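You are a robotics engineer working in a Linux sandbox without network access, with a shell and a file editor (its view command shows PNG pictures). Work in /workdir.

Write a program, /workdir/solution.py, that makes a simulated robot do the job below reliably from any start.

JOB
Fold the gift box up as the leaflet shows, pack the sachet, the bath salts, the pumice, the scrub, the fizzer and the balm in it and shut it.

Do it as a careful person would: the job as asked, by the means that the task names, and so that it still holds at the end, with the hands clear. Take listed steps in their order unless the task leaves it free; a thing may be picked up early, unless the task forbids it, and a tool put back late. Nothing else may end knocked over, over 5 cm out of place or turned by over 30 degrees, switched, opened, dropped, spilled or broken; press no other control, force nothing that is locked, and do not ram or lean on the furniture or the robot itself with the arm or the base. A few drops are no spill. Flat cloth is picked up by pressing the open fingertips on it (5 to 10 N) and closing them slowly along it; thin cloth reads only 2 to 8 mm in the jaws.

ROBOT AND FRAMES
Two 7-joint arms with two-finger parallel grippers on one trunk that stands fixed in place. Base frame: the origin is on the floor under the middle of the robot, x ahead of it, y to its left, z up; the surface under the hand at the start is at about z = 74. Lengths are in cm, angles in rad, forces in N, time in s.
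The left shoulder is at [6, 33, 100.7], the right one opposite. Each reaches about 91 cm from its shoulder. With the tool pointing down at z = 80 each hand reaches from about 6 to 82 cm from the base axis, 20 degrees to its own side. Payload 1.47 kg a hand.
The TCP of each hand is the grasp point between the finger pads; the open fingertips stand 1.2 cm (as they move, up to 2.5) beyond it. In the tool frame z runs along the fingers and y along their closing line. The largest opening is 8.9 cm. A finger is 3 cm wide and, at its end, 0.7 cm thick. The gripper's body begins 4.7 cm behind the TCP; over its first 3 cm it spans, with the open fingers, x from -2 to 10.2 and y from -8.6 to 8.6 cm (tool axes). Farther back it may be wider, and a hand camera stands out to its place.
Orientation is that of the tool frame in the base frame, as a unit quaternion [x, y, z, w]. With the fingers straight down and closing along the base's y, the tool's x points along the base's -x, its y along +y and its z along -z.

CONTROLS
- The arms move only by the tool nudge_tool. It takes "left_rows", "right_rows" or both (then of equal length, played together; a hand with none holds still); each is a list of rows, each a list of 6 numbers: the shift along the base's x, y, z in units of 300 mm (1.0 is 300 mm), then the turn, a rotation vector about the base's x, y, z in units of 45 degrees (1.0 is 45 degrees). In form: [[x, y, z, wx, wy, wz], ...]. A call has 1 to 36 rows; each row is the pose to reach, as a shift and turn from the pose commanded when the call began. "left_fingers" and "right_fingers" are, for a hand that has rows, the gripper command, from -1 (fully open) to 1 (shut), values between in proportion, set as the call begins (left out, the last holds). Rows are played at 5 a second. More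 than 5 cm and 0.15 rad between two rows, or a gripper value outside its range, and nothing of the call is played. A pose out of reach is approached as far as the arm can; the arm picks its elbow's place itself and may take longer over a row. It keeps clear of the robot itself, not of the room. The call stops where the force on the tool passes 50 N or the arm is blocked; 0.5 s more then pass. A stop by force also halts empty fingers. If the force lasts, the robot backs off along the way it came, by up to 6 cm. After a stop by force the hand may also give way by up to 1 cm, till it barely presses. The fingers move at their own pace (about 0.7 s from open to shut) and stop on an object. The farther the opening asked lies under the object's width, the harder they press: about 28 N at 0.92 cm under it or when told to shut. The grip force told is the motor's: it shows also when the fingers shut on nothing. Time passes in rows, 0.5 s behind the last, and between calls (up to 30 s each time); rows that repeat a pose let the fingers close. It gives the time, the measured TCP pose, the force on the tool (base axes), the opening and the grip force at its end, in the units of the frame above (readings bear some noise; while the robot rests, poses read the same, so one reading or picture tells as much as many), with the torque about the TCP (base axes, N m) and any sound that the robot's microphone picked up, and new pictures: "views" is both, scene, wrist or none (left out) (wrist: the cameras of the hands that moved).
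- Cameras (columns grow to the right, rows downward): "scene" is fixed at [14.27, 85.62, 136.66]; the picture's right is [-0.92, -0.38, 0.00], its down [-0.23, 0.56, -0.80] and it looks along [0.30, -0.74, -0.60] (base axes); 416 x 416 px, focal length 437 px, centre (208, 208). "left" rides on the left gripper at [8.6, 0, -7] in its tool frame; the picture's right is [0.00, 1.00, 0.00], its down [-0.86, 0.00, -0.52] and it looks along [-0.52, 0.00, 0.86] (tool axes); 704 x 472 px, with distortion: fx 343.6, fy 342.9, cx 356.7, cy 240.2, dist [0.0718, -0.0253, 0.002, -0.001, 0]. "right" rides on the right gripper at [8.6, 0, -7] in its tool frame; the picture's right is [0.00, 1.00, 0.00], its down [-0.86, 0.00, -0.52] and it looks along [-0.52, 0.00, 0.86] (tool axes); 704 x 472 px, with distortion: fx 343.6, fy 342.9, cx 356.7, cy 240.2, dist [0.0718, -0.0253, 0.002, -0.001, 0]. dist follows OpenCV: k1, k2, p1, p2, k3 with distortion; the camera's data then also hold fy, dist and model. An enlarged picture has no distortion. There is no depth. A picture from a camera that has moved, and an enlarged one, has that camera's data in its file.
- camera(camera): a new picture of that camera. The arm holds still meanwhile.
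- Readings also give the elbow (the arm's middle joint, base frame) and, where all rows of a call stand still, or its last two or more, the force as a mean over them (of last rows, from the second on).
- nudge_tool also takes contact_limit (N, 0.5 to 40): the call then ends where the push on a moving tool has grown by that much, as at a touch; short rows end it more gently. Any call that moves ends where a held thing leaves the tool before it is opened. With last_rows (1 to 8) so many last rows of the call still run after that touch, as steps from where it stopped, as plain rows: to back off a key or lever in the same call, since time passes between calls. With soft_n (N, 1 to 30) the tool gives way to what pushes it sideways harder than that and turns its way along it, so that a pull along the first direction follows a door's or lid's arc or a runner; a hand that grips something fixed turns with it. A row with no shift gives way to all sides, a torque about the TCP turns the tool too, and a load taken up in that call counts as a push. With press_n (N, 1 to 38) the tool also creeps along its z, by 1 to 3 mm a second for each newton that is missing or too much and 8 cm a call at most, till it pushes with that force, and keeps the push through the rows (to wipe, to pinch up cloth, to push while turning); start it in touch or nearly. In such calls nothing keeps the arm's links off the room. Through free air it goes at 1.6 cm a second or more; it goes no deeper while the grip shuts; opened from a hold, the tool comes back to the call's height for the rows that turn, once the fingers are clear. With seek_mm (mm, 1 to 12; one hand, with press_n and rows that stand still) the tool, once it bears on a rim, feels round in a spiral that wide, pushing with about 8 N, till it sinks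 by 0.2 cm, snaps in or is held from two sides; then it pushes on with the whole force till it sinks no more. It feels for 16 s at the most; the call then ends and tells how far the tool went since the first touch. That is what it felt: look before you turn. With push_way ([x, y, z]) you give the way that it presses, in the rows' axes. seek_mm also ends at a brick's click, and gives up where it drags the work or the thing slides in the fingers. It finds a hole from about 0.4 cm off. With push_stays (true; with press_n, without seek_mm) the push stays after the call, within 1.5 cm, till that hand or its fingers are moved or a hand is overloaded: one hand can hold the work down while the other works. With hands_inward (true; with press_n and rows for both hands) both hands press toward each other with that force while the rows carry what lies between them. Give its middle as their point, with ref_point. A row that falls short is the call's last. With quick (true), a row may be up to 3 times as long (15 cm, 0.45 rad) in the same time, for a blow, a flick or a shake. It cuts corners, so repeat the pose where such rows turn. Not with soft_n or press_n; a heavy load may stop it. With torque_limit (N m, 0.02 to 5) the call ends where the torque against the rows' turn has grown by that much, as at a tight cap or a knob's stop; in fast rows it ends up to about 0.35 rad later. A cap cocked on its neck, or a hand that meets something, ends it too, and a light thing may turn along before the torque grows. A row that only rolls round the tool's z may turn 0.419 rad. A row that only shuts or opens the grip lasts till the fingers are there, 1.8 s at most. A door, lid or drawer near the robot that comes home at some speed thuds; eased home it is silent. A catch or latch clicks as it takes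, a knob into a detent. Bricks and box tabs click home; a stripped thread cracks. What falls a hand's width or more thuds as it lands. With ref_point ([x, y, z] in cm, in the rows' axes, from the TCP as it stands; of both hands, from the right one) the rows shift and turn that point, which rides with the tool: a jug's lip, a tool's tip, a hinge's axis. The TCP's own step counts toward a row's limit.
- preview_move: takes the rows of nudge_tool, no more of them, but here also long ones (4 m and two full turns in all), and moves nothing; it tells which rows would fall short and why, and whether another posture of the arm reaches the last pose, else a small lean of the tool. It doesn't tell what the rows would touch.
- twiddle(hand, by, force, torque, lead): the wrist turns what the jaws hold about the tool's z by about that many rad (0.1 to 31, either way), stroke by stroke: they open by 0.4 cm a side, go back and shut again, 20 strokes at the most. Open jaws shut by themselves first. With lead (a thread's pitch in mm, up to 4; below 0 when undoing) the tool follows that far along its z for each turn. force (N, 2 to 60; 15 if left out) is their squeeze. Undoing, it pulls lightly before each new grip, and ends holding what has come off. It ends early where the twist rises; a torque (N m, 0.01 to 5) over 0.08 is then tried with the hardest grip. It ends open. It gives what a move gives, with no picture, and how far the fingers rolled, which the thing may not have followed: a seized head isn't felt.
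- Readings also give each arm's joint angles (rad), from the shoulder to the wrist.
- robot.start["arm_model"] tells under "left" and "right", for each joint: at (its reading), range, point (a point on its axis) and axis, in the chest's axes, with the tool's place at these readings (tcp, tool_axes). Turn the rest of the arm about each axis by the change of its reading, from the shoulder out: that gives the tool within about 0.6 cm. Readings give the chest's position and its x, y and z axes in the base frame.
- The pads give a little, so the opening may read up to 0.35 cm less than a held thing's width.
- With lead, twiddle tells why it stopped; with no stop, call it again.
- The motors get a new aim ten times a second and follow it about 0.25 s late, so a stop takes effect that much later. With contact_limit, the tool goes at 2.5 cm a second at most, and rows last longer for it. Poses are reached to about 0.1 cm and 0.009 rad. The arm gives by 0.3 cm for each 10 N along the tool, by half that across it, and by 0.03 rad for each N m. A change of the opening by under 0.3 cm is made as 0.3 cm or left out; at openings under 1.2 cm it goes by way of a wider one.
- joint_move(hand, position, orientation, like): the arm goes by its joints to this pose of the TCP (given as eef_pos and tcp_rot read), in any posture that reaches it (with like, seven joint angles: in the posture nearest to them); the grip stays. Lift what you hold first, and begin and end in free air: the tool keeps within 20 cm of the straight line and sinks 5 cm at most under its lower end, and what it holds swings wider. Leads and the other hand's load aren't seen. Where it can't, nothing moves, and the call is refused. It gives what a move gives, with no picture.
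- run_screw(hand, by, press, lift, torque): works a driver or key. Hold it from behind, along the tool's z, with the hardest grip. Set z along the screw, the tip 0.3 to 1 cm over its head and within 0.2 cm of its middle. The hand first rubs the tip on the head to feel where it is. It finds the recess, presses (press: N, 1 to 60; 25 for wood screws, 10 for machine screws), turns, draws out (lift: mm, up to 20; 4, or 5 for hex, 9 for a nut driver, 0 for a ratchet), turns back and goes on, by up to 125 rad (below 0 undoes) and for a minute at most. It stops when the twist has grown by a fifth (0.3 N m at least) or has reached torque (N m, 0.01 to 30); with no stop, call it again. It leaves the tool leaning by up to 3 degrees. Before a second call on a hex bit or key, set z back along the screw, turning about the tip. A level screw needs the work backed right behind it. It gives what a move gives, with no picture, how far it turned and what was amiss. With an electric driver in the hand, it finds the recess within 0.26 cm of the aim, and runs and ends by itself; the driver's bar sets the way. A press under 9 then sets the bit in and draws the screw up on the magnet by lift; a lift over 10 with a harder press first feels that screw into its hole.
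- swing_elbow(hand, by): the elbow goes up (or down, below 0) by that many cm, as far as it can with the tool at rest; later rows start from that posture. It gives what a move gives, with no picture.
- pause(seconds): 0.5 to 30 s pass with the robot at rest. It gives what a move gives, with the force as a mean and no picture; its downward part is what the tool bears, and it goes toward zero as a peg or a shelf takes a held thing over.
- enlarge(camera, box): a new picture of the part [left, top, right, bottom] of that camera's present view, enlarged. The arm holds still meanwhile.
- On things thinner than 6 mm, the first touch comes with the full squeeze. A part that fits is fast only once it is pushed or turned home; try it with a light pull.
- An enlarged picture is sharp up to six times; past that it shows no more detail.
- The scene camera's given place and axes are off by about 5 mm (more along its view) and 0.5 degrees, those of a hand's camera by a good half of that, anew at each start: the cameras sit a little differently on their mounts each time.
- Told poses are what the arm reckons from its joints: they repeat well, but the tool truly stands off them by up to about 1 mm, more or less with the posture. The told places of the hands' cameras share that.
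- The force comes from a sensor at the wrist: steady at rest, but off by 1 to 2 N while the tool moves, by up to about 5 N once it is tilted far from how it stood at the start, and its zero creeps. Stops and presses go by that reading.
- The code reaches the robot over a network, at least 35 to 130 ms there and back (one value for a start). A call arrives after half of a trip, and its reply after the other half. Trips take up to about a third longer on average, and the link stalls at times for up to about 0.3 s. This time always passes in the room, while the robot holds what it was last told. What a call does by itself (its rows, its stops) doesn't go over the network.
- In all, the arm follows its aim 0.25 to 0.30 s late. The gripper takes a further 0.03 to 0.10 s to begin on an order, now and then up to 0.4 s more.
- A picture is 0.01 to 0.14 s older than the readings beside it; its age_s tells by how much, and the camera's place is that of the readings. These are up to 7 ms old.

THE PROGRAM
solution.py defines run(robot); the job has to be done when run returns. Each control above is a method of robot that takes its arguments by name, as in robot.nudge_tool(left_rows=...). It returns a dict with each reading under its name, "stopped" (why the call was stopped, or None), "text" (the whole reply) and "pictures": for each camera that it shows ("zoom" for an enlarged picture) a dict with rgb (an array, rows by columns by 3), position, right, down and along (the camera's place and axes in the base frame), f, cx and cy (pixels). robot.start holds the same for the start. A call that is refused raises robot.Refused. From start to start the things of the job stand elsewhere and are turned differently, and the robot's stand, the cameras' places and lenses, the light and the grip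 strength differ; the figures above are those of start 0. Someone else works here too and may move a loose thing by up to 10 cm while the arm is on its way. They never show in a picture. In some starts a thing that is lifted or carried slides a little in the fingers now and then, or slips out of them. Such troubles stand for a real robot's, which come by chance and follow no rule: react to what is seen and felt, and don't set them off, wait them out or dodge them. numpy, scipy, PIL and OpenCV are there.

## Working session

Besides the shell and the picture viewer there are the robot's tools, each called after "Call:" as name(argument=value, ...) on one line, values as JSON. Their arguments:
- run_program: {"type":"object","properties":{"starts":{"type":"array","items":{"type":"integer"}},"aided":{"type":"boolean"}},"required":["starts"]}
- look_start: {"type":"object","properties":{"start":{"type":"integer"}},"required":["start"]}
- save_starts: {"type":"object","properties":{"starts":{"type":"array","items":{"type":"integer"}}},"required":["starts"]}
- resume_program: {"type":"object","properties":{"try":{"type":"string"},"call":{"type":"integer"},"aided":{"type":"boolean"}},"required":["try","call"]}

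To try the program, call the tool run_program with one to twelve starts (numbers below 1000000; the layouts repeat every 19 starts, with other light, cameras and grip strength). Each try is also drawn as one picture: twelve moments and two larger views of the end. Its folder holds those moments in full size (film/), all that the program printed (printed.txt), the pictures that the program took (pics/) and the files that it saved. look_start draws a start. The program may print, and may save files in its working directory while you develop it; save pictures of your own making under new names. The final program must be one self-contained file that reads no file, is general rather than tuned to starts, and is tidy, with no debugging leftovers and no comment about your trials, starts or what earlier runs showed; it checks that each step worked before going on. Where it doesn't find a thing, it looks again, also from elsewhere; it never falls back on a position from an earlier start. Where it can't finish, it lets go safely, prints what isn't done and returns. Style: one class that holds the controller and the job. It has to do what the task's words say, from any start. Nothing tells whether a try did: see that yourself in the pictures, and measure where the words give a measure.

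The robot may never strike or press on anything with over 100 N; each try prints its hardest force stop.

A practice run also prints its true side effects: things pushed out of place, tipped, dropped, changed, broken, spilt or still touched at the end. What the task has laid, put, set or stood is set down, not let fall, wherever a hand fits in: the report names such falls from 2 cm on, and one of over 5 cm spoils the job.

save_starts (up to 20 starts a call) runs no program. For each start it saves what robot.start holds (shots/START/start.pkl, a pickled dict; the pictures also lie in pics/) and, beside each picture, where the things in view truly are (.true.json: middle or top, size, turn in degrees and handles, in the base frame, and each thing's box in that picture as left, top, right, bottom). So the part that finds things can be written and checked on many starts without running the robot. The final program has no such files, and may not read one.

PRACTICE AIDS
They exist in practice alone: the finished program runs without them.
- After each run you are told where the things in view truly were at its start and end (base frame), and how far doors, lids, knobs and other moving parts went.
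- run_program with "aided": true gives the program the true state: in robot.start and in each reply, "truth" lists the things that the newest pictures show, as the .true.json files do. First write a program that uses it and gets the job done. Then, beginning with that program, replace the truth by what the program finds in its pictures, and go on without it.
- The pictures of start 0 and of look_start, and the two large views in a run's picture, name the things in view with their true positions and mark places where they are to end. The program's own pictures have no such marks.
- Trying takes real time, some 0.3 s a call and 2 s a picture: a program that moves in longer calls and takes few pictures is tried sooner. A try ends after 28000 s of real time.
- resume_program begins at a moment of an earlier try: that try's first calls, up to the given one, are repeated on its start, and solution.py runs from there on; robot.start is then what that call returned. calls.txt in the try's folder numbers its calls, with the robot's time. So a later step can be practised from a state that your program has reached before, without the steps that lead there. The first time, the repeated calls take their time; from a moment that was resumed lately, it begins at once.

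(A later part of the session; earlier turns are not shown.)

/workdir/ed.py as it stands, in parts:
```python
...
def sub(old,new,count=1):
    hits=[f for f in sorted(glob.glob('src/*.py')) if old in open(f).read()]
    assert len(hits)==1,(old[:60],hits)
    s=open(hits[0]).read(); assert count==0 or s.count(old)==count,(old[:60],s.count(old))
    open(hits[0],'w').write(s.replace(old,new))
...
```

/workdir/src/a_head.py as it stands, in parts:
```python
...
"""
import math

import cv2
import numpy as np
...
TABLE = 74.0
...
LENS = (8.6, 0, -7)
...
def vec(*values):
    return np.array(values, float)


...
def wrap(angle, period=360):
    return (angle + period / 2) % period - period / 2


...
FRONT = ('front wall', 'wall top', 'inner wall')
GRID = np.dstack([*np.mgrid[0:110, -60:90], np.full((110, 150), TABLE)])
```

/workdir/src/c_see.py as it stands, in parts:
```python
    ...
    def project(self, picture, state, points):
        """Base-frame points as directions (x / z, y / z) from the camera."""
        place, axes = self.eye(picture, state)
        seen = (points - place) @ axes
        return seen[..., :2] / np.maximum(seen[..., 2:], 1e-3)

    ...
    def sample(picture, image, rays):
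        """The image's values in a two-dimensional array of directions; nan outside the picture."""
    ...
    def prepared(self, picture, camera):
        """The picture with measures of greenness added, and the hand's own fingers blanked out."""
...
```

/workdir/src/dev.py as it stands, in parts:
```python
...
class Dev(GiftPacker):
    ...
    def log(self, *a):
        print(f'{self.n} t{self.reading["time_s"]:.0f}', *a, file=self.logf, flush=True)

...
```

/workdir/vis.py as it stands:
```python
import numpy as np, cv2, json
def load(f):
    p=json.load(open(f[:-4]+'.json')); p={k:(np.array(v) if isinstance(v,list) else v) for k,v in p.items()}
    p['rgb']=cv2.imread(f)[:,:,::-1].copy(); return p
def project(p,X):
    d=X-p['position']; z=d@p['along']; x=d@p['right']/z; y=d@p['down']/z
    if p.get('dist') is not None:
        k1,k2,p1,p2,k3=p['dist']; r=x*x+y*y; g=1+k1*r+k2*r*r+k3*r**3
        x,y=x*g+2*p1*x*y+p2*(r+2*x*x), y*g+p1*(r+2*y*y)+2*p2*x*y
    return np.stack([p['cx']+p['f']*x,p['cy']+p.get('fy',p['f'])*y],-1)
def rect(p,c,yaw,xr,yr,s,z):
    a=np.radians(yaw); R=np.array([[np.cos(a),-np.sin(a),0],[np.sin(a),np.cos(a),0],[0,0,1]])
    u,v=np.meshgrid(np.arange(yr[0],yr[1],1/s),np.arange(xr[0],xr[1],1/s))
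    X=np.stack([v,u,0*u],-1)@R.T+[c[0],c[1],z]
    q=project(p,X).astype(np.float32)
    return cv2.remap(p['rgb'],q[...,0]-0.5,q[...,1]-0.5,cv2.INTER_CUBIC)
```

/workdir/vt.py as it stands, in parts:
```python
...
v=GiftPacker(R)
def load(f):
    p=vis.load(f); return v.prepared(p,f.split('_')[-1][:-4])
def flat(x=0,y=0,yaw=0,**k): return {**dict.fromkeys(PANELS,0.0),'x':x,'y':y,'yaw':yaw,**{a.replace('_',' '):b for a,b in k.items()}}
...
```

```bash
cd /workdir && python3 - <<'E'
from ed import *
sub("GRID = np.dstack",'''Item = namedtuple('Item', 'length width tint slot')
Blob = namedtuple('Blob', 'place heading brightness')
# The tint is (log red / green, log blue / green); the slot is the item's place in the box frame.
ITEMS = {'sachet': Item(5.6, 3.8, (0.18, 0.4), (0, -2.4)),
         'bath salts': Item(5.8, 3.0, (-0.36, 0.2), (0, 3.4)),
         'pumice': Item(4.2, 4.2, (-0.08, -0.03), (5.7, 3.1)),
         'scrub': Item(4.2, 4.2, (-0.08, -0.03), (-5.7, 3.1)),
         'fizzer': Item(3.8, 3.8, (0.48, 0.22), (5.6, -2.6)),
         'balm': Item(3.6, 3.6, (0.06, -0.85), (-5.6, -2.6))}
GRID = np.dstack''')
sub("import math\n","import math\nfrom collections import namedtuple\n")
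open('src/e_pack.py','w').write('''
    # Packing

    def blobs(self, picture, name, centre, span):
        """Patches of an item's tint and outline within `span` of a place, the most distinct first."""
        item, cell = ITEMS[name], 0.15
        steps = np.arange(-span, span, cell)
        x, y = np.meshgrid(centre[0] + steps, centre[1] + steps)
        rays = self.project(picture, self.box, np.dstack([x, y, np.full_like(x, TABLE + 1.5)]))
        rgb = np.nan_to_num(self.sample(picture, picture['rgb'], rays)) + 8
        tints = np.log(rgb[..., ::2] / rgb[..., 1:2])
        distance = cv2.medianBlur(np.float32(np.linalg.norm(tints - item.tint, axis=2) + (rgb.max(2) < 45)), 5)
        disc, groups = cv2.getStructuringElement(cv2.MORPH_ELLIPSE, (7, 7)), []
        for limit in np.geomspace(0.04, 0.8, 36):
            mask = cv2.morphologyEx(np.uint8(distance < limit), cv2.MORPH_OPEN, disc)
            for outline in cv2.findContours(mask, cv2.RETR_LIST, cv2.CHAIN_APPROX_SIMPLE)[0]:
                middle, sides, heading = cv2.minAreaRect(outline)
                excess = cell * vec(max(sides), min(sides)) - (item.length, item.width)
                area = -cv2.contourArea(outline, oriented=True)
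                if excess.min() < -0.9 or excess.max() > 1.4 or area < 0.68 * sides[0] * sides[1]:
                    continue
                inside = cv2.fillPoly(np.zeros_like(mask), [outline], 1) > 0
                tint = np.median(tints[inside], axis=0)
                if min(ITEMS.values(), key=lambda other: math.dist(other.tint, tint)).tint != item.tint:
                    continue
                blob = Blob(vec(*centre[:2]) - span + cell * vec(*middle), heading + 90 * (sides[0] < sides[1]),
                            np.median(rgb[inside, 1]))
                group = next((group for group in groups if math.dist(group[0].place, blob.place) < 1.5), None)
                if group:
                    group.append(blob)
                else:
                    groups.append([blob])
        return [group[len(group) // 2] for group in sorted(groups, key=len, reverse=True) if len(group) > 1]
''')
E
cat > t6.py <<'E'
from vt import *
IT=list(ITEMS)
def check(tag,p,box,truth,ctr):
    v.box=box; out=[]
    T={t['name']:t for t in truth if t['name'] in IT}
    for n in IT:
        if n=='scrub': continue
        B=v.blobs(p,n,ctr,30); names=[m for m in ((n,'scrub') if n=='pumice' else (n,)) if m in T]
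        for m in names:
            c=vec(*T[m]['centre']); uv=v.project(p,box,c)*p['f']+(p['cx'],p['cy'])
            vis_=20<uv[0]<684 and 20<uv[1]<450 and np.isfinite(p['green'][int(uv[1])-12:int(uv[1])+12,int(uv[0])-12:int(uv[0])+12]).all()
            b=[b for b in B if math.dist(b.place,c[:2])<2]
            if b: out.append(f"{m[:3]} {math.dist(b[0].place,c[:2]):.1f}"+(f"/{wrap(b[0].heading-T[m]['yaw'],180):.0f}" if ITEMS[m].length>5 else ''))
            elif vis_: out.append(m[:3]+' MISS')
        out+=[f'FP{n[:3]}{b.place.round()}#{i}' for i,b in enumerate(B) if all(math.dist(b.place,T[m]['centre'][:2])>2 for m in names)]
    print(tag,' '.join(out))
if __name__=='__main__':
  t0=time.time()
  for f in sorted(glob.glob('runs/*/tray[012].pkl')):
    p,box,truth=pickle.load(open(f,'rb')); p={k:x for k,x in p.items()}
    R_=np.column_stack([p['right'],p['down'],p['along']])@np.column_stack([(0,1,0),(-.857,0,-.515),(-.515,0,.857)]).T
    v.reading={**v.reading,'right_eef_pos':p['position']-R_@LENS,'right_tcp_rot':Rotation.from_matrix(R_).as_quat(),'right_opening':8.89}
    if '055_start1/' in f or '055_start5' in f: box=flat()
    check(f[5:-4],v.prepared(p,'right'),box,truth.values(),(55,-18))
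  print(time.time()-t0)
E
python3 t6.py
```

```text
055_start1/tray0 sac 0.5/-0 pum 0.7 fiz 0.7
055_start1/tray1 sac 0.4/0 bat 0.7/0 pum 0.5 scr 0.6 fiz 0.5 bal 0.5
055_start1/tray2 sac 0.3/-0 bat 0.6/0 pum 0.4 scr 0.4 fiz 0.5 bal 0.5
055_start12/tray0 sac 0.3/-0 bat 0.2/0 pum 0.3 scr 0.4 fiz 0.2 bal 0.2
055_start12/tray1 bat 0.3/-0 bal 0.2
055_start12/tray2 sac 0.3/-0 bat 0.2/-0 pum 0.2 scr 0.4 fiz 0.2 bal 0.1
055_start5/tray0 sac 0.1/0 bat 0.3/0 pum 0.2 scr 0.3 fiz 0.2 bal 0.2
055_start5/tray1 sac 0.2/-0 bat 0.4/-0 pum 0.4 scr 0.5 bal 0.3
055_start5/tray2 sac 0.1/0 bat 0.4/0 pum 0.3 scr 0.5 fiz 0.2 bal 0.2
056_start12/tray0 sac 0.3/-0 bat 0.3/-0 pum 0.2 scr 0.4 fiz 0.1 bal 0.2
056_start12/tray1 bat 0.3/0 bal 0.2
056_start12/tray2 sac 0.3/-0 bat 0.3/0 pum 0.2 scr 0.4 fiz 0.2 bal 0.1
056_start13/tray0 sac 0.3/-0 bat 0.1/1 pum 0.3 scr 0.3 fiz 0.4 bal MISS
056_start13/tray1 sac 0.2/0 bat 0.1/0 pum 0.2 scr 0.3 fiz 0.1 bal 0.1
056_start13/tray2 sac 0.2/-0 bat 0.2/0 pum 0.2 scr 0.3 fiz 0.4 bal 0.0
3.67688250541687
```

```bash
cd /workdir && wc -l src/*.py && cat src/a_head.py src/b_move.py
```

```text
  113 src/a_head.py
  196 src/b_move.py
  182 src/c_see.py
  437 src/d_fold.py
   86 src/dev.py
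   33 src/e_pack.py
   70 src/f_job.py
 1117 total
"""Fold the gift box, pack the six toiletries into it and shut it.

Lengths are in cm and angles in degrees. The box frame has its origin on the table under the middle of the
base panel, x pointing away from the robot and y toward the lid. Every crease is folded past its final
angle and held, since card springs back, and every step is checked by fitting a model of the card to the
hand cameras' pictures.
"""
import math
from collections import namedtuple

import cv2
import numpy as np
from scipy.spatial.transform import Rotation

TABLE = 74.0
CARD = 0.3
SHOULDER = {'left': np.array([6.0, 33.0]), 'right': np.array([6.0, -33.0])}
OPEN = 8.89
PAD = 0.6
LENS = (8.6, 0, -7)
NEAR, FAR = -1, 1
SIDE = {NEAR: 'near', FAR: 'far'}


def vec(*values):
    return np.array(values, float)


def sin(angle):
    return math.sin(math.radians(angle))


def cos(angle):
    return math.cos(math.radians(angle))


def wrap(angle, period=360):
    return (angle + period / 2) % period - period / 2


def turn(axis, angle):
    return cv2.Rodrigues(vec(*axis) * math.radians(angle))[0]


def yawed(angle):
    return turn((0, 0, 1), angle)


def tool(camera, lean=0, toward=0):
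    """Fingers down with the hand camera at the azimuth `camera`, then the wrist leant `toward` an azimuth."""
    return turn((-sin(toward), cos(toward), 0), lean) @ yawed(camera) @ np.diag([1.0, -1, -1])


def downward(camera):
    """The orientation in which the hand camera, at this azimuth, looks straight down."""
    return tool(camera, 31, camera + 180)


def pointing(way, camera):
    """Fingers along `way`, with the hand camera as nearly toward `camera` as it can be."""
    z = vec(*way) / np.linalg.norm(way)
    y = np.cross(z, camera)
    y /= np.linalg.norm(y)
    return np.column_stack([np.cross(y, z), y, z])


def tips(opening=0.0):
    """The point between the fingertips, in the tool frame; they swing on arcs as the jaws close."""
    return vec(0, 0, math.sqrt(5.5 ** 2 - (opening / 2 - 0.9) ** 2) - 3.0)


def fingertip(rot, side, opening=0.0, back=False):
    """The end of the pad, or of the back, of the finger that lies toward `side`."""
    return tips(opening) + (0, np.sign(rot[:, 1] @ side) * (opening / 2 + PAD * back), 0)


def blank_panels():
    """The flat blank: name -> (parent, point on the crease, direction away from it, convex outline)."""
    def band(y0, y1, half0, half1):
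        return [(-half0, y0), (half0, y0), (half1, y1), (-half1, y1)]

    panels = {'base': (None, (0, 0), (0, 1), band(-8.15, 8.15, 9.65, 9.65)),
              'front wall': ('base', (0, -8.15), (0, -1), band(-8.15, -12.95, 9.85, 9.85)),
              'wall top': ('front wall', (0, -12.95), (0, -1), band(-12.95, -13.65, 9.6, 9.6)),
              'inner wall': ('wall top', (0, -13.65), (0, -1), band(-13.65, -18.35, 9.4, 9.1)),
              'back wall': ('base', (0, 8.15), (0, 1), band(8.15, 12.95, 9.7, 9.7)),
              'lid': ('back wall', (0, 12.95), (0, 1), band(12.95, 28.3, 9.2, 9.2)),
              'flap': ('lid', (0, 28.3), (0, 1), band(28.3, 32.3, 8.6, 7.5))}
    for k, side in SIDE.items():
        wall = side + ' wall'
        panels[wall] = ('base', (9.65 * k, 0), (k, 0),
                        [(9.65 * k, -7.85), (14.47 * k, -7.85), (14.47 * k, 7.85), (9.65 * k, 7.85)])
        for end, e, tip in (('front', -1, 13.9), ('back', 1, 13.4)):
            ear = [(10, 7.85), (14.3, 7.85), (14.3, tip - 2), (13.3, tip), (10, tip)]
            panels[f'{side} {end} ear'] = (wall, (0, 7.8 * e), (0, e), [(x * k, y * e) for x, y in ear])
        wing = [(9.18 + d, 13.6 + 0.27 * d * d) for d in range(5)] + [(13.2, 26.2), (9.18, 27.7)]
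        panels[side + ' wing'] = ('lid', (9.18 * k, 0), (k, 0), [(x * k, y) for x, y in wing])
    return panels


PANELS = blank_panels()
FOOTPRINT = (8, 16, 14, 20)
FRONT = ('front wall', 'wall top', 'inner wall')
Item = namedtuple('Item', 'length width tint slot')
Blob = namedtuple('Blob', 'place heading brightness')
# The tint is (log red / green, log blue / green); the slot is the item's place in the box frame.
ITEMS = {'sachet': Item(5.6, 3.8, (0.18, 0.4), (0, -2.4)),
         'bath salts': Item(5.8, 3.0, (-0.36, 0.2), (0, 3.4)),
         'pumice': Item(4.2, 4.2, (-0.08, -0.03), (5.7, 3.1)),
         'scrub': Item(4.2, 4.2, (-0.08, -0.03), (-5.7, 3.1)),
         'fizzer': Item(3.8, 3.8, (0.48, 0.22), (5.6, -2.6)),
         'balm': Item(3.6, 3.6, (0.06, -0.85), (-5.6, -2.6))}
GRID = np.dstack([*np.mgrid[0:110, -60:90], np.full((110, 150), TABLE)])


class GiftPacker:
    def __init__(self, robot):
        self.robot = robot
        self.reading = robot.start
        self.aim = {hand: self.pose_of(hand) for hand in SHOULDER}
        self.box = {**dict.fromkeys(PANELS, 0.0), 'x': 0.0, 'y': 0.0, 'yaw': 0.0}
        self.busy = set()
        self.clicks = 0
        self.build_model()

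    # Moving the hands

    def call(self, control, **arguments):
        reply = getattr(self.robot, control)(**arguments)
        if 'left_eef_pos' in reply:
            self.reading = reply
        self.clicks += str(reply.get('heard')).count('click')
        return reply

    def pose_of(self, hand):
        return vec(*self.reading[hand + '_eef_pos']), Rotation.from_quat(self.reading[hand + '_tcp_rot']).as_matrix()

    def sync(self, hand):
        self.aim[hand] = self.pose_of(hand)

    def at(self, point, rot, offset=tips()):
        """The pose that puts `offset` of the tool on a point of the box frame, with `rot` in the box frame."""
        axes = yawed(self.box['yaw'])
        return vec(self.box['x'], self.box['y'], TABLE) + axes @ (vec(*point) - rot @ offset), axes @ rot

    def local(self, point):
        return yawed(-self.box['yaw']) @ (point - vec(self.box['x'], self.box['y'], TABLE))

    def viewing(self, x, y, height, rot):
        """The pose that puts the hand camera at this offset from the box, along the robot's own axes."""
        return vec(self.box['x'] + x, self.box['y'] + y, TABLE + height) - rot @ LENS, rot

    def where(self, hand, offset=tips()):
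        place, rot = self.pose_of(hand)
        return self.local(place + rot @ offset)

    def force(self, hand):
        """The force on the tool in the box frame."""
        force = self.reading.get(hand + '_mean force', self.reading[hand + '_contact_force'])
        return yawed(-self.box['yaw']) @ force

    def eased(self, hand, point, rot):
        """The orientation, leant toward or away from the shoulder as far as the arm's reach asks for."""
        x, y, _ = self.local(vec(*SHOULDER[hand], TABLE)) - vec(*point) + 27 * rot[:, 2]
        distance = math.hypot(x, y)
        excess = np.clip(distance - np.clip(distance, 26, 68), -9, 13)
        return turn((-y / distance, x / distance, 0), math.degrees(math.asin(excess / 27))) @ rot

    def move(self, hand, poses, opening=None, step=3.0, hold=1, **options):
        """Go through the poses in straight lines and rest for `hold` rows; tells if a touch ended the move."""
        path = [self.aim[hand]]
        for place, rot in poses:
            start, first = path[-1]
            spin = Rotation.from_matrix(rot @ first.T).as_rotvec(degrees=True)
            count = max(1, math.ceil(max(np.linalg.norm(place - start) / step, np.linalg.norm(spin) / 8)))
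            path += [(start + (place - start) * t, turn(spin, t) @ first) for t in np.arange(1, count + 1) / count]
        path = path[1:] + path[-1:] * hold
        if opening is not None:
            options[hand + '_fingers'] = 1 - 2 * opening / OPEN
        while path:
            (start, first), rows = self.aim[hand], []
            for place, rot in path[:36]:
                spin = Rotation.from_matrix(rot @ first.T).as_rotvec(degrees=True)
                if np.linalg.norm(spin) > 165:
                    break
                rows.append([*((place - start) / 30).tolist(), *(spin / 45).tolist()])
            stopped = self.call('nudge_tool', **{hand + '_rows': rows}, **options)['stopped']
            if stopped:
                self.sync(hand)
                if 'changed by' in stopped:
                    return True
                if 'held thing' not in stopped:
                    raise RuntimeError(stopped)
                gaps = [self.gap(hand, pose) for pose in path[:len(rows)]]
                return self.move(hand, path[int(np.argmin(gaps)):], step=step, hold=0, **options)
            self.aim[hand], path = path[len(rows) - 1], path[len(rows):]
            if 'press_n' not in options and self.gap(hand) > 0.5 + 0.1 * np.linalg.norm(self.force(hand)):
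                self.fell_short(hand)
        return False

    def fell_short(self, hand):
        self.sync(hand)

    def gap(self, hand, pose=None):
        """How far the tool is from a pose, or from its aim, with the turn counted over a finger's length."""
        (place, rot), (goal, goal_rot) = self.pose_of(hand), pose or self.aim[hand]
        return np.linalg.norm(place - goal) + 5 * Rotation.from_matrix(rot @ goal_rot.T).magnitude()

    def shift(self, hand, way, **options):
        place, rot = self.aim[hand]
        return self.move(hand, [(place + way, rot)], **options)

    def jaws(self, hand, opening):
        self.move(hand, [], opening, hold=4)
        return self.reading[hand + '_opening']

    def travel(self, hand, pose, height, opening=None):
        """Go to a pose by way of the given height of the TCP over the table."""
        (start, first), (end, rot) = self.aim[hand], pose
        if self.gap(hand, pose) > 2:
            up, over = (vec(*place[:2], max(place[2], TABLE + height)) for place in (start, end))
            self.move(hand, [(up, first), (over, rot)], opening, step=4, hold=0)
        self.move(hand, [pose], opening)
        if self.gap(hand, pose) > 1.5:
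            raise RuntimeError(f'the {hand} hand does not get to its place')

    def unwind(self, hand, pose):
        """Go to a pose high over the table with the wrist untwisted.

        The left elbow is kept up; the right one is kept inward, away from the wall at that end of the table.
        """
        place, rot = pose
        x, y = place[:2] - SHOULDER[hand]
        heading = math.atan2(y, x)
        roll = wrap(math.atan2(rot[1, 0], rot[0, 0]) - heading, 2 * math.pi)
        like = {'left': [-heading, 0.0, 0.0, 1.7, 0.0, 1.3, roll],
                'right': [heading - 2.0, -0.7, 1.7, 1.9, 0.7, 1.3, -roll - 0.6]}[hand]
        for _ in range(3):
            stopped = self.call('joint_move', hand=hand, position=place.tolist(),
                                orientation=Rotation.from_matrix(rot).as_quat().tolist(), like=like)['stopped']
            self.sync(hand)
            if not stopped:
                return
            self.shift(hand, vec(-5, 4, 2))
        raise RuntimeError(stopped)

    def swing_in_right(self):
        """Bring the right hand to the table; from out beside the robot it comes in over its shoulder."""
        (place, rot), axis = self.aim['right'], vec(*SHOULDER['right'], 0)
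        x, y, z = place - axis
        if y < -0.6 * abs(x):
            self.move('right', [(axis + (-2, 0.9 * y, z + 6), rot)], 0)
            self.move('right', [(axis + (-2, -12, 127), rot), (axis + (-4, 9, 127), rot)])
            self.unwind('right', (axis + (-4, 12, 127), tool(0)))
        self.unwind('right', (vec(40, -6, TABLE + 30), tool(0)))

    def press(self, hand, force, poses=(), hold=5, **options):
        self.move(hand, poses, hold=hold, press_n=force, push_way=[0, 0, -1], **options)

    def lift_off(self, hand, height=8):
        """Rise from a press, during which the aim has crept by an unknown amount."""
        top = self.pose_of(hand)[0][2] + height
        self.call('nudge_tool', **{hand + '_rows': [[0, 0, z / 30, 0, 0, 0] for z in (1, 2.5, 4, 4, 4)]})
        self.sync(hand)
        self.shift(hand, vec(0, 0, top - self.aim[hand][0][2]))
        self.busy.discard(hand)

    def lid_is_up(self):
        return self.box['back wall'] + self.box['lid'] > 15

    def clearance(self, hand):
        """The height at which a hand may cross the box; the right one never comes near the raised lid."""
        top = self.rims(self.frames(self.box))[:, 2].max() - TABLE
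        return max(14, top + 5) if hand == 'left' else 14

    def park(self, hand):
        self.travel(hand, self.parking(hand), self.clearance(hand))

    def parking(self, hand):
        """Where a hand is out of the other's way and its camera sees the box."""
        if hand == 'right':
            return self.viewing(min(15, 72 - self.box['x']), -20, 28, tool(0, 8 + max(self.box['x'] - 50, 0), -90))
        return self.viewing(*((7, 22, 42) if self.lid_is_up() else (5, 11, 32)), tool(0, 15, 180))

    def approach(self, hand, point, rot, offset, opening):
        """Hover at a point of the box frame, and follow the box if it is seen to have moved."""
        for last in (False, False, True):
            self.travel(hand, self.at(point, rot, offset), self.clearance(hand), opening)
            if not self.look(hand) and not last:
                before = self.at(point, rot, offset)
                self.inspect()
                if np.linalg.norm(before[0] - self.at(point, rot, offset)[0]) < 1:
                    return self.travel(hand, self.at(point, rot, offset), self.clearance(hand))
            elif self.gap(hand, self.at(point, rot, offset)) < 1.2:
                return
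        raise RuntimeError('the box does not keep its place')

    def hold(self, hand, x, y, rot, opening, force):
        """Pin the card to the table with the fingertips."""
        low = CARD + 1.6 * abs(rot[2, 0]) + (PAD + opening / 2) * abs(rot[2, 1])
        self.approach(hand, (x, y, 10), rot, tips(opening), opening)
        self.move(hand, [self.at((x, y, low + 0.3), rot, tips(opening))], step=2)
        self.busy.add(hand)
        self.press(hand, 9, hold=4)
        self.press(hand, force, hold=6, push_stays=True)

    def wait(self, seconds):
        self.call('pause', seconds=seconds)
```

```bash
cd /workdir && cat src/c_see.py src/e_pack.py src/f_job.py src/dev.py build.py lg.sh ed.py
```

```text
    # The card as the cameras see it

    def frames(self, state):
        """For each panel, the rotation and shift that take it from the flat blank to the base frame."""
        frames = {}
        for name, (parent, point, (u, v), _) in PANELS.items():
            if parent is None:
                frames[name] = yawed(state['yaw']), vec(state['x'], state['y'], TABLE)
            else:
                (rot, shift), fold = frames[parent], turn((v, -u, 0), state[name])
                pivot = vec(*point, CARD / 2)
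                frames[name] = rot @ fold, shift + rot @ (pivot - fold @ pivot)
        return frames

    @staticmethod
    def eye(picture, state):
        """Place and axes of a picture's camera, corrected for how it sits on its mount."""
        axes = np.column_stack([picture['right'], picture['down'], picture['along']])
        error = vec(*(state.get((picture['camera'], i), 0) for i in range(6)))
        return picture['position'] + axes @ error[:3], axes @ turn(error[3:], 1)

    def project(self, picture, state, points):
        """Base-frame points as directions (x / z, y / z) from the camera."""
        place, axes = self.eye(picture, state)
        seen = (points - place) @ axes
        return seen[..., :2] / np.maximum(seen[..., 2:], 1e-3)

    @staticmethod
    def sample(picture, image, rays):
        """The image's values in a two-dimensional array of directions; nan outside the picture."""
        x, y = np.moveaxis(np.clip(rays, -1.4, 1.4), -1, 0)
        k1, k2, p1, p2, k3 = picture.get('dist', np.zeros(5))
        r = x * x + y * y
        gain = 1 + r * (k1 + r * (k2 + r * k3))
        u = picture['cx'] + picture['f'] * (x * gain + 2 * p1 * x * y + p2 * (r + 2 * x * x))
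        v = picture['cy'] + picture.get('fy', picture['f']) * (y * gain + p1 * (r + 2 * y * y) + 2 * p2 * x * y)
        return cv2.remap(image, np.float32(u - 0.5), np.float32(v - 0.5), cv2.INTER_LINEAR,
                         borderValue=(math.nan,) * 3)

    def prepared(self, picture, camera):
        """The picture with measures of greenness added, and the hand's own fingers blanked out."""
        rgb = cv2.GaussianBlur(np.float32(picture['rgb']), (0, 0), 0.8)
        picture = {key: np.asarray(value) for key, value in picture.items() if value is not None}
        picture['camera'] = camera
        if camera in SHOULDER:
            (place, rot), opening = self.pose_of(camera), self.reading[camera + '_opening']
            half, end = opening / 2, tips(opening)[2] + 0.2
            for side in (-1, 1):
                corners = vec(*((x, side * y, z) for x in (-1.8, 1.8) for y, z in (
                    (half - 0.3, end), (half + 1.1, end), (half + 2.2, -1.5), (half - 0.6, -4.5), (half + 4.5, -4.5))))
                pixels = self.project(picture, {}, place + corners @ rot.T) * picture['f'] + (picture['cx'], picture['cy'])
                cv2.fillConvexPoly(rgb, cv2.convexHull(np.int32(pixels)), (math.nan,) * 3)
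        red, green, blue = cv2.split(rgb)
        return {**picture, 'rgb': rgb, 'contrast': green - red,
                'green': np.minimum(green - red, 2 * (green - blue) + 4) / (green + red + 12)}

    def first_hit(self, picture, state, frames, rays):
        """Depth of the card along each direction, and whether a green face is met there, not a cut edge."""
        place, axes = self.eye(picture, state)
        ways = np.column_stack([rays, np.ones(len(rays))]) @ axes.T
        depth, face = np.full(len(rays), np.inf), np.zeros(len(rays), bool)
        for name, (rot, shift) in frames.items():
            normals, limits = self.bounds[name]
            rate = ways @ (rot @ normals.T)
            room = limits - normals @ (rot.T @ (place - shift))
            crossing = room / np.where(abs(rate) < 1e-9, 1e-9, rate)
            entry = np.where(rate < 0, crossing, -np.inf)
            first = entry.max(1)
            hit = (first < np.where(rate < 0, np.inf, crossing).min(1)) & (first > 0) & (first < depth)
            depth[hit], face[hit] = first[hit], ~self.cut[name][entry.argmax(1)[hit]]
        return depth, face

    def rims(self, frames, picked=slice(None), ahead=0.0):
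        """Base-frame points on the panels' outlines."""
        index = self.rim_panel[picked]
        rots, shifts = (np.array(part)[index] for part in zip(*frames.values()))
        return np.einsum('nij,nj->ni', rots, self.rim[picked] + ahead * self.rim_way[picked]) + shifts

    def match(self, picture, state, radius):
        """Find the borders of green that the model predicts, each within `radius` pixels along its normal.

        Gives the outline points in view, their normals, where the borders were seen, and which were found.
        """
        frames, pixel = self.frames(state), 1 / picture['f']
        place, axes = self.eye(picture, state)
        points = self.rims(frames)
        rays = self.project(picture, state, points)
        normals = (self.project(picture, state, self.rims(frames, ahead=0.1)) - rays)[:, ::-1] * (1, -1)
        normals /= np.linalg.norm(normals, axis=1, keepdims=True) + 1e-12
        picked = np.flatnonzero(np.isfinite(self.sample(picture, picture['green'], rays[None])[0]))
        points, rays, normals = points[picked], rays[picked], normals[picked]
        depth = (points - place) @ axes[:, 2]
        (_, ahead), (_, behind), (front, just_ahead), (rear, just_behind) = (
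            self.first_hit(picture, state, frames, rays + normals * pixel * step) for step in (2, -2, 0.2, -0.2))
        shown = (ahead != behind) & (ahead == just_ahead) & (behind == just_behind)
        shown &= abs(np.minimum(front, rear) - depth) < 0.4
        picked, rays, normals = picked[shown], rays[shown], (normals * np.where(ahead, 1, -1)[:, None])[shown]
        if not len(picked):
            return picked, normals, rays, np.zeros(0, bool)
        steps = np.arange(-radius - 2, radius + 2.1, 0.5)
        grid = rays[:, None] + normals[:, None] * steps[:, None] * pixel
        green, contrast = (self.sample(picture, picture[key], grid) for key in ('green', 'contrast'))
        inner, outer = green[:, 8:], green[:, :-8]
        slope = np.nan_to_num(contrast[:, 5:-3] - contrast[:, 3:-5]).clip(0)
        slope *= (inner > 0.1) & (outer < 0.45 * inner)
        best = (slope * np.exp(-(steps[4:-4] / radius) ** 2)).argmax(1)
        weight = slope ** 3 * (abs(np.arange(slope.shape[1]) - best[:, None]) <= 3)
        offset = weight @ steps[4:-4] / (weight.sum(1) + 1e-9)
        return picked, normals, rays + normals * offset[:, None] * pixel, slope.max(1) > 2.5

    def fit(self, pictures, state, spreads, radii=(12, 8, 5, 3, 3)):
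        """Refine the state's entries named in `spreads` (how far each may be off) against the pictures."""
        state, keys = dict(state), list(spreads)
        spread, guess = vec(*spreads.values()), vec(*(state.setdefault(key, 0.0) for key in keys))
        for radius in radii:
            found = [[part[hit] for part in parts]
                     for *parts, hit in (self.match(picture, state, radius) for picture in pictures)]

            def misses(values):
                trial = {**state, **dict(zip(keys, values))}
                frames = self.frames(trial)
                return np.concatenate([
                    ((self.project(picture, trial, self.rims(frames, picked)) - seen) * normals).sum(1)
                    * picture['f'] for picture, (picked, normals, seen) in zip(pictures, found)])

            values = vec(*(state[key] for key in keys))
            miss = misses(values)
            slopes = np.column_stack([(misses(values + step) - miss) / 0.01 for step in 0.01 * np.eye(len(keys))])
            change = np.zeros(len(keys))
            for scale in (radius, radius / 2, radius / 3, radius / 4):
                weighted = slopes.T * 0.1 / (1 + ((miss + slopes @ change) / scale) ** 2) ** 2
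                change = np.linalg.solve(weighted @ slopes + np.diag(spread ** -2.0),
                                         (guess - values) / spread ** 2 - weighted @ miss)
            state.update(zip(keys, values + change))
        return state

    def support(self, pictures, state, panels=PANELS):
        """How many of these panels' predicted borders the pictures show, and how many they should."""
        chosen = np.isin(self.rim_panel, [list(PANELS).index(name) for name in panels])
        found = np.concatenate([hit[chosen[picked]]
                                for picked, _, _, hit in (self.match(p, state, 2) for p in pictures)])
        return found.sum(), len(found)

    def search(self, pictures, state, span, step, yaws):
        """The place, within `span` of the state's, where the most of the card falls on green."""
        frames = self.frames({**state, 'x': 0, 'y': 0, 'yaw': 0})
        points = self.rims(frames, np.flatnonzero(self.rim[:, 2] > 0)[::4])
        offsets = np.arange(-span, span + 0.01, step)
        places = vec(*((state['x'] + dx, state['y'] + dy, 0) for dx in offsets for dy in offsets))
        scores = np.zeros((len(yaws), len(places)))
        for picture in pictures:
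            votes = cv2.blur(np.nan_to_num(np.sign(picture['green'] - 0.1)), (5, 5))
            for row, yaw in zip(scores, yaws):
                rays = self.project(picture, state, places[:, None] + points @ yawed(yaw).T)
                row += np.nan_to_num(self.sample(picture, votes, rays)).mean(1)
        i, j = np.unravel_index(scores.argmax(), scores.shape)
        return {**state, 'x': places[j, 0], 'y': places[j, 1], 'yaw': yaws[i]}

    def build_model(self):
        """Each panel as a convex solid, and points along the outlines of both its faces."""
        self.bounds, self.cut, rim, ways, owners = {}, {}, [], [], []
        for index, (name, (_, _, _, outline)) in enumerate(PANELS.items()):
            corners = vec(*outline)
            creases = [(vec(*point), vec(*way)) for other, (parent, point, way, _) in PANELS.items()
                       if parent and name in (other, parent)]
            normals, limits, cut = [(0, 0, 1), (0, 0, -1)], [CARD, 0], [False, False]
            for a, b in zip(corners, np.roll(corners, -1, 0)):
                length = np.linalg.norm(b - a)
                way = (b - a) / length
                normal = vec(way[1], -way[0])
                normal *= np.sign(normal @ (a - corners.mean(0)))
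                crease = any(max(abs((a - point) @ out), abs((b - point) @ out)) < 0.1 for point, out in creases)
                normals.append((*normal, 0))
                limits.append(normal @ a + 0.1 * crease)
                cut.append(not crease)
                for along in np.arange(0.4, length - 0.3, 0.7):
                    rim += [(*(a + way * along + normal * 0.1 * crease), z) for z in (0, CARD)]
                    ways += [(*way, 0)] * 2
                    owners += [index] * 2
            self.bounds[name], self.cut[name] = (vec(*normals), vec(*limits)), np.array(cut)
        self.rim, self.rim_way, self.rim_panel = vec(*rim), vec(*ways), np.array(owners)


    # Packing

    def blobs(self, picture, name, centre, span):
        """Patches of an item's tint and outline within `span` of a place, the most distinct first."""
        item, cell = ITEMS[name], 0.15
        steps = np.arange(-span, span, cell)
        x, y = np.meshgrid(centre[0] + steps, centre[1] + steps)
        rays = self.project(picture, self.box, np.dstack([x, y, np.full_like(x, TABLE + 1.5)]))
        rgb = np.nan_to_num(self.sample(picture, picture['rgb'], rays)) + 8
        tints = np.log(rgb[..., ::2] / rgb[..., 1:2])
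        distance = cv2.medianBlur(np.float32(np.linalg.norm(tints - item.tint, axis=2) + (rgb.max(2) < 45)), 5)
        disc, groups = cv2.getStructuringElement(cv2.MORPH_ELLIPSE, (7, 7)), []
        for limit in np.geomspace(0.04, 0.8, 36):
            mask = cv2.morphologyEx(np.uint8(distance < limit), cv2.MORPH_OPEN, disc)
            for outline in cv2.findContours(mask, cv2.RETR_LIST, cv2.CHAIN_APPROX_SIMPLE)[0]:
                middle, sides, heading = cv2.minAreaRect(outline)
                excess = cell * vec(max(sides), min(sides)) - (item.length, item.width)
                area = -cv2.contourArea(outline, oriented=True)
                if excess.min() < -0.9 or excess.max() > 1.4 or area < 0.68 * sides[0] * sides[1]:
                    continue
                inside = cv2.fillPoly(np.zeros_like(mask), [outline], 1) > 0
                tint = np.median(tints[inside], axis=0)
                if min(ITEMS.values(), key=lambda other: math.dist(other.tint, tint)).tint != item.tint:
                    continue
                blob = Blob(vec(*centre[:2]) - span + cell * vec(*middle), heading + 90 * (sides[0] < sides[1]),
                            np.median(rgb[inside, 1]))
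                group = next((group for group in groups if math.dist(group[0].place, blob.place) < 1.5), None)
                if group:
                    group.append(blob)
                else:
                    groups.append([blob])
        return [group[len(group) // 2] for group in sorted(groups, key=len, reverse=True) if len(group) > 1]

    # The job

    def let_go(self):
        """Open both hands a little, draw them back along their fingers and lift them clear."""
        for hand in SHOULDER:
            self.sync(hand)
            self.jaws(hand, min(self.reading[hand + '_opening'] + 1.5, OPEN))
            self.shift(hand, -4 * self.aim[hand][1][:, 2])
            self.lift_off(hand)

    def ensure(self, what, done, action, *arguments, tries=3):
        """Repeat a step until the box shows that it has worked."""
        for _ in range(tries):
            if done():
                return
            try:
                action(*arguments)
            except RuntimeError as trouble:
                print(f'{what}: {trouble}')
                self.let_go()
                self.inspect()
        if not done():
            raise TimeoutError(what)

    def bent(self, name, angle):
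        return lambda: self.box[name] > angle

    def prepare(self):
        self.survey()
        self.calibrate()

    def fold_sides(self):
        for k, room in ((NEAR, 16), (FAR, 8)):
            goal, wall = self.spot(room, 18, 22, 35), SIDE[k] + ' wall'
            self.ensure('laying the blank square', lambda: not self.misplaced(goal), self.lay_blank, goal)
            self.ensure('the ' + wall, self.bent(wall, 70), self.fold_wall, k)

    def fold_ears(self):
        for end, k in (('back', FAR), ('back', NEAR), ('front', NEAR), ('front', FAR)):
            ear = f'{SIDE[k]} {end} ear'
            self.ensure('the ' + ear, self.bent(ear, 68), self.fold_ear, k, end)
        for k in (FAR, NEAR):
            self.seat_ear(k)

    def fold_front(self):
        self.ensure('the front wall', lambda: self.clicks >= 2 and self.box['front wall'] > 80, self.lock_front)
        self.lift_off('left')
        self.park('left')

    def fold_back(self):
        self.ensure('lifting the flap', lambda: self.box['flap'] > 13 or self.lid_is_up(), self.lift_flap)
        self.ensure('the back wall', self.bent('back wall', 28), self.raise_back)

    def fold_lid(self):
        x, _ = self.spot(*FOOTPRINT)
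        for k, yaw in ((FAR, np.clip(1.5 * (x - 36), 0, 32)), (NEAR, np.clip(x - 54, -12, 0))):
            wing = SIDE[k] + ' wing'
            self.bring_round(yaw)
            self.ensure('the ' + wing, self.bent(wing, 66), self.twist_wing, k)
            self.ensure('the ' + wing, self.bent(wing, 91), self.crease_wing, k)
        self.bring_round(0)
        self.ensure('the flap', self.bent('flap', 42), self.twist_flap)
        self.release_front()

    def bring_round(self, yaw):
        goal = self.spot(*FOOTPRINT)
        self.ensure('moving the box within reach', lambda: not self.misplaced(goal, yaw), self.slide_box, goal, yaw)

    STAGES = ('prepare', 'fold_sides', 'fold_ears', 'fold_front', 'fold_back', 'fold_lid')


import pickle, time, traceback, base64, zlib, os
np.set_printoptions(precision=2, suppress=True, linewidth=200)
NAMES = {n: 'gift box ' + n.replace('near wall', 'left side').replace('far wall', 'right side').replace('near', 'left').replace('far', 'right').replace('wing', 'lid wing').replace('flap', 'lid flap') for n in PANELS if n != 'base'}
SHORT = {n: ''.join(w[0] for w in n.split()) + {'flap': 'l', 'near wing': 'g', 'far wing': 'g', 'front wall': 'r'}.get(n, '') for n in NAMES}


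class Dev(GiftPacker):
    def __init__(self, robot):
        self.truth = {}; self.n = 0; self.logf = open('log.txt', 'w'); self.looks = 0
        for t in robot.start.get('truth') or []: self.truth[t['name']] = t
        super().__init__(robot)

    def log(self, *a):
        print(f'{self.n} t{self.reading["time_s"]:.0f}', *a, file=self.logf, flush=True)

    def call(self, control, **a):
        r = super().call(control, **a); self.n += 1
        for t in r.get('truth') or []: self.truth[t['name']] = t
        if r.get('stopped'): self.log('STOP', r['stopped'][:110])
        if r.get('heard'): self.log('HEARD', r['heard'])
        if control != 'camera':
            for h in SHOULDER:
                if h + '_rows' in a or a.get('hand') == h or (control == 'pause' and abs(self.force(h)).max() > 1.5):
                    self.log('   .', sys._getframe(2).f_code.co_name, h[0], self.where(h), self.force(h).round(1), self.reading[h + '_opening'], np.round(self.reading[h + '_joint angles'], 1), *([np.round(self.reading['right_elbow'][1])] if h == 'right' else []))
        return r

    def fell_short(self, hand):
        self.log('SHORT', hand, round(self.gap(hand), 2), self.reading[hand + '_joint angles'])
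        super().fell_short(hand)

    def report(self, tag):
        g = self.truth.get('gift box'); b = self.box
        s = f"{tag} {b['x']:.2f} {b['y']:.2f} {b['yaw']:.1f}"
        if g: s += f" e({b['x'] - g['centre'][0]:.1f} {b['y'] - g['centre'][1]:.1f} {b['yaw'] - g['yaw']:.1f})"
        for n, tn in NAMES.items():
            t = self.truth.get(tn, {}).get('now')
            if abs(b[n]) > 2 or abs(t or 0) > 2:
                s += f" {SHORT[n]}{b[n]:.0f}" + (f"/{t:.0f}" if t is not None and abs(t - b[n]) > 2 else '')
        self.log(s)

    def best_fit(self, pictures, starts, guesses):
        state, share = super().best_fit(pictures, starts, guesses)
        found, shown, pictures, fits = self.seen
        keep, self.box = self.box, state
        self.report(f"look{self.looks} {''.join(p['camera'][0] for p in pictures)} {found}/{shown}"); self.box = keep
        pickle.dump(dict(starts=starts, after=state, guesses=guesses, truth=self.truth, reading={k: v for k, v in self.reading.items() if k != 'pictures'},
                         pictures=[{**{k: v for k, v in p.items() if k not in ('green', 'contrast', 'rgb')}} for p in pictures], n=self.n), open(f'look{self.looks:03d}.pkl', 'wb'))
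        self.looks += 1
        return state, share

    def map_table(self, pictures):
        super().map_table(pictures); self.report('survey')
        cv2.imwrite('free.png', self.free[::-1, ::-1] * 255)

    def spot(self, *a):
        g = super().spot(*a); self.log('spot', g); return g

    def calibrate(self):
        super().calibrate(); self.report('calibrated'); self.log(vec(*[self.box[h, i] for h in SHOULDER for i in range(6)]))

    def ensure(self, what, *a, **k):
        self.log('==', what); pickle.dump(self.snapshot(), open(f'state{self.n:04d}.pkl', 'wb'))
        return super().ensure(what, *a, **k)

    def say(self, tag, h='right'):
        print(tag, self.where(h), self.force(h).round(1), self.reading[h + '_opening'], self.reading[h + '_gripper_force'], self.reading.get('heard') or '', end=' | ')
        self.call('camera', camera=h)
        print(' '.join(f"{SHORT[n]}{self.truth[NAMES[n]]['now']:.0f}" for n in getattr(self, 'watch', ()) if NAMES[n] in self.truth), np.round(self.truth['gift box']['centre'][:2], 2) if 'gift box' in self.truth else '')

    def snapshot(self):
        return {k: getattr(self, k) for k in ('box', 'busy', 'aim', 'free', 'n', 'truth', 'clicks', 'packed') if hasattr(self, k)}


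import sys
def run(robot):
    job = Dev(robot)
    if RESUME: job.__dict__.update(pickle.loads(zlib.decompress(base64.b64decode(RESUME))))
    try:
        if exp: exp(job)
        for stage in job.STAGES[FIRST:LAST]:
            getattr(job, stage)()
        print('done', job.n, job.reading['time_s'])
    except Exception:
        tb = traceback.extract_tb(sys.exc_info()[2]); m = ' > '.join(f.name for f in tb) + ' ' + repr(sys.exc_info()[1])[:200]; print(m); job.log(m)
import sys,base64,zlib,glob,os
# build.py [first last [run state]]
a=sys.argv[1:]
parts=[open(f).read() for f in sorted(glob.glob('src/[a-f]_*.py'))]
first=int(a[0]) if a else 0; last=int(a[1]) if len(a)>1 else 99
res=''
if len(a)>2:
    d=glob.glob(f'runs/{int(a[2]):03d}_*')[0]
    res=base64.b64encode(zlib.compress(open(f'{d}/state{int(a[3]):04d}.pkl','rb').read())).decode()
open('solution.py','w').write(''.join(parts)+open('src/dev.py').read()+(open(os.environ['X']).read() if 'X' in os.environ else 'exp=None\n')+f'FIRST,LAST={first},{last}\nRESUME={res!r}\n')
compile(open('solution.py').read(),'s','exec')
#!/bin/bash
# lg.sh run [all] : show a run's log without (or with) the move lines
for d in $(ls -d runs/$(printf %03d $1)_*); do echo "## $d"; if [ -z "$2" ]; then grep -v '    \.' $d/log.txt; else awk -v a=$2 -v b=${3:-9999} '$1>=a && $1<=b' $d/log.txt; fi | sed -E 's/\[ +/[/g; s/ +/ /g' | cut -c1-190; done
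import re,glob
def sub(old,new,count=1):
    hits=[f for f in sorted(glob.glob('src/*.py')) if old in open(f).read()]
    assert len(hits)==1,(old[:60],hits)
    s=open(hits[0]).read(); assert count==0 or s.count(old)==count,(old[:60],s.count(old))
    open(hits[0],'w').write(s.replace(old,new))
def method(text):
    "replace methods of the same name (not in dev.py)"
    for block in re.split(r'\n(?=    def |    @static)',text.strip('\n')):
        name=re.search(r'def (\w+)\(',block).group(1)
        for f in sorted(glob.glob('src/[a-f]_*.py')):
            s=open(f).read(); m=re.search(r'^    def '+name+r'\(.*?(?=^\n    [^ ]|\Z)',s,re.S|re.M)
            if m:
                open(f,'w').write(s[:m.start()]+block.rstrip('\n')+'\n'+s[m.end():]); last=name; break
        else:
            for f in sorted(glob.glob('src/[a-f]_*.py')):
                s=open(f).read(); m=re.search(r'^    def '+last+r'\(.*?(?=^\n    [^ ]|\Z)',s,re.S|re.M)
                if m: open(f,'w').write(s[:m.end()].rstrip('\n')+'\n\n'+block.rstrip('\n')+'\n'+s[m.end():]); last=name; break
def drop(name):
    for f in sorted(glob.glob('src/[a-f]_*.py')):
        s=open(f).read(); m=re.search(r'^    def '+name+r'\(.*?(?=^\n    [^ ]|\Z)\n?',s,re.S|re.M)
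        if m: open(f,'w').write(s[:m.start()]+s[m.end():]); return
    raise KeyError(name)
```

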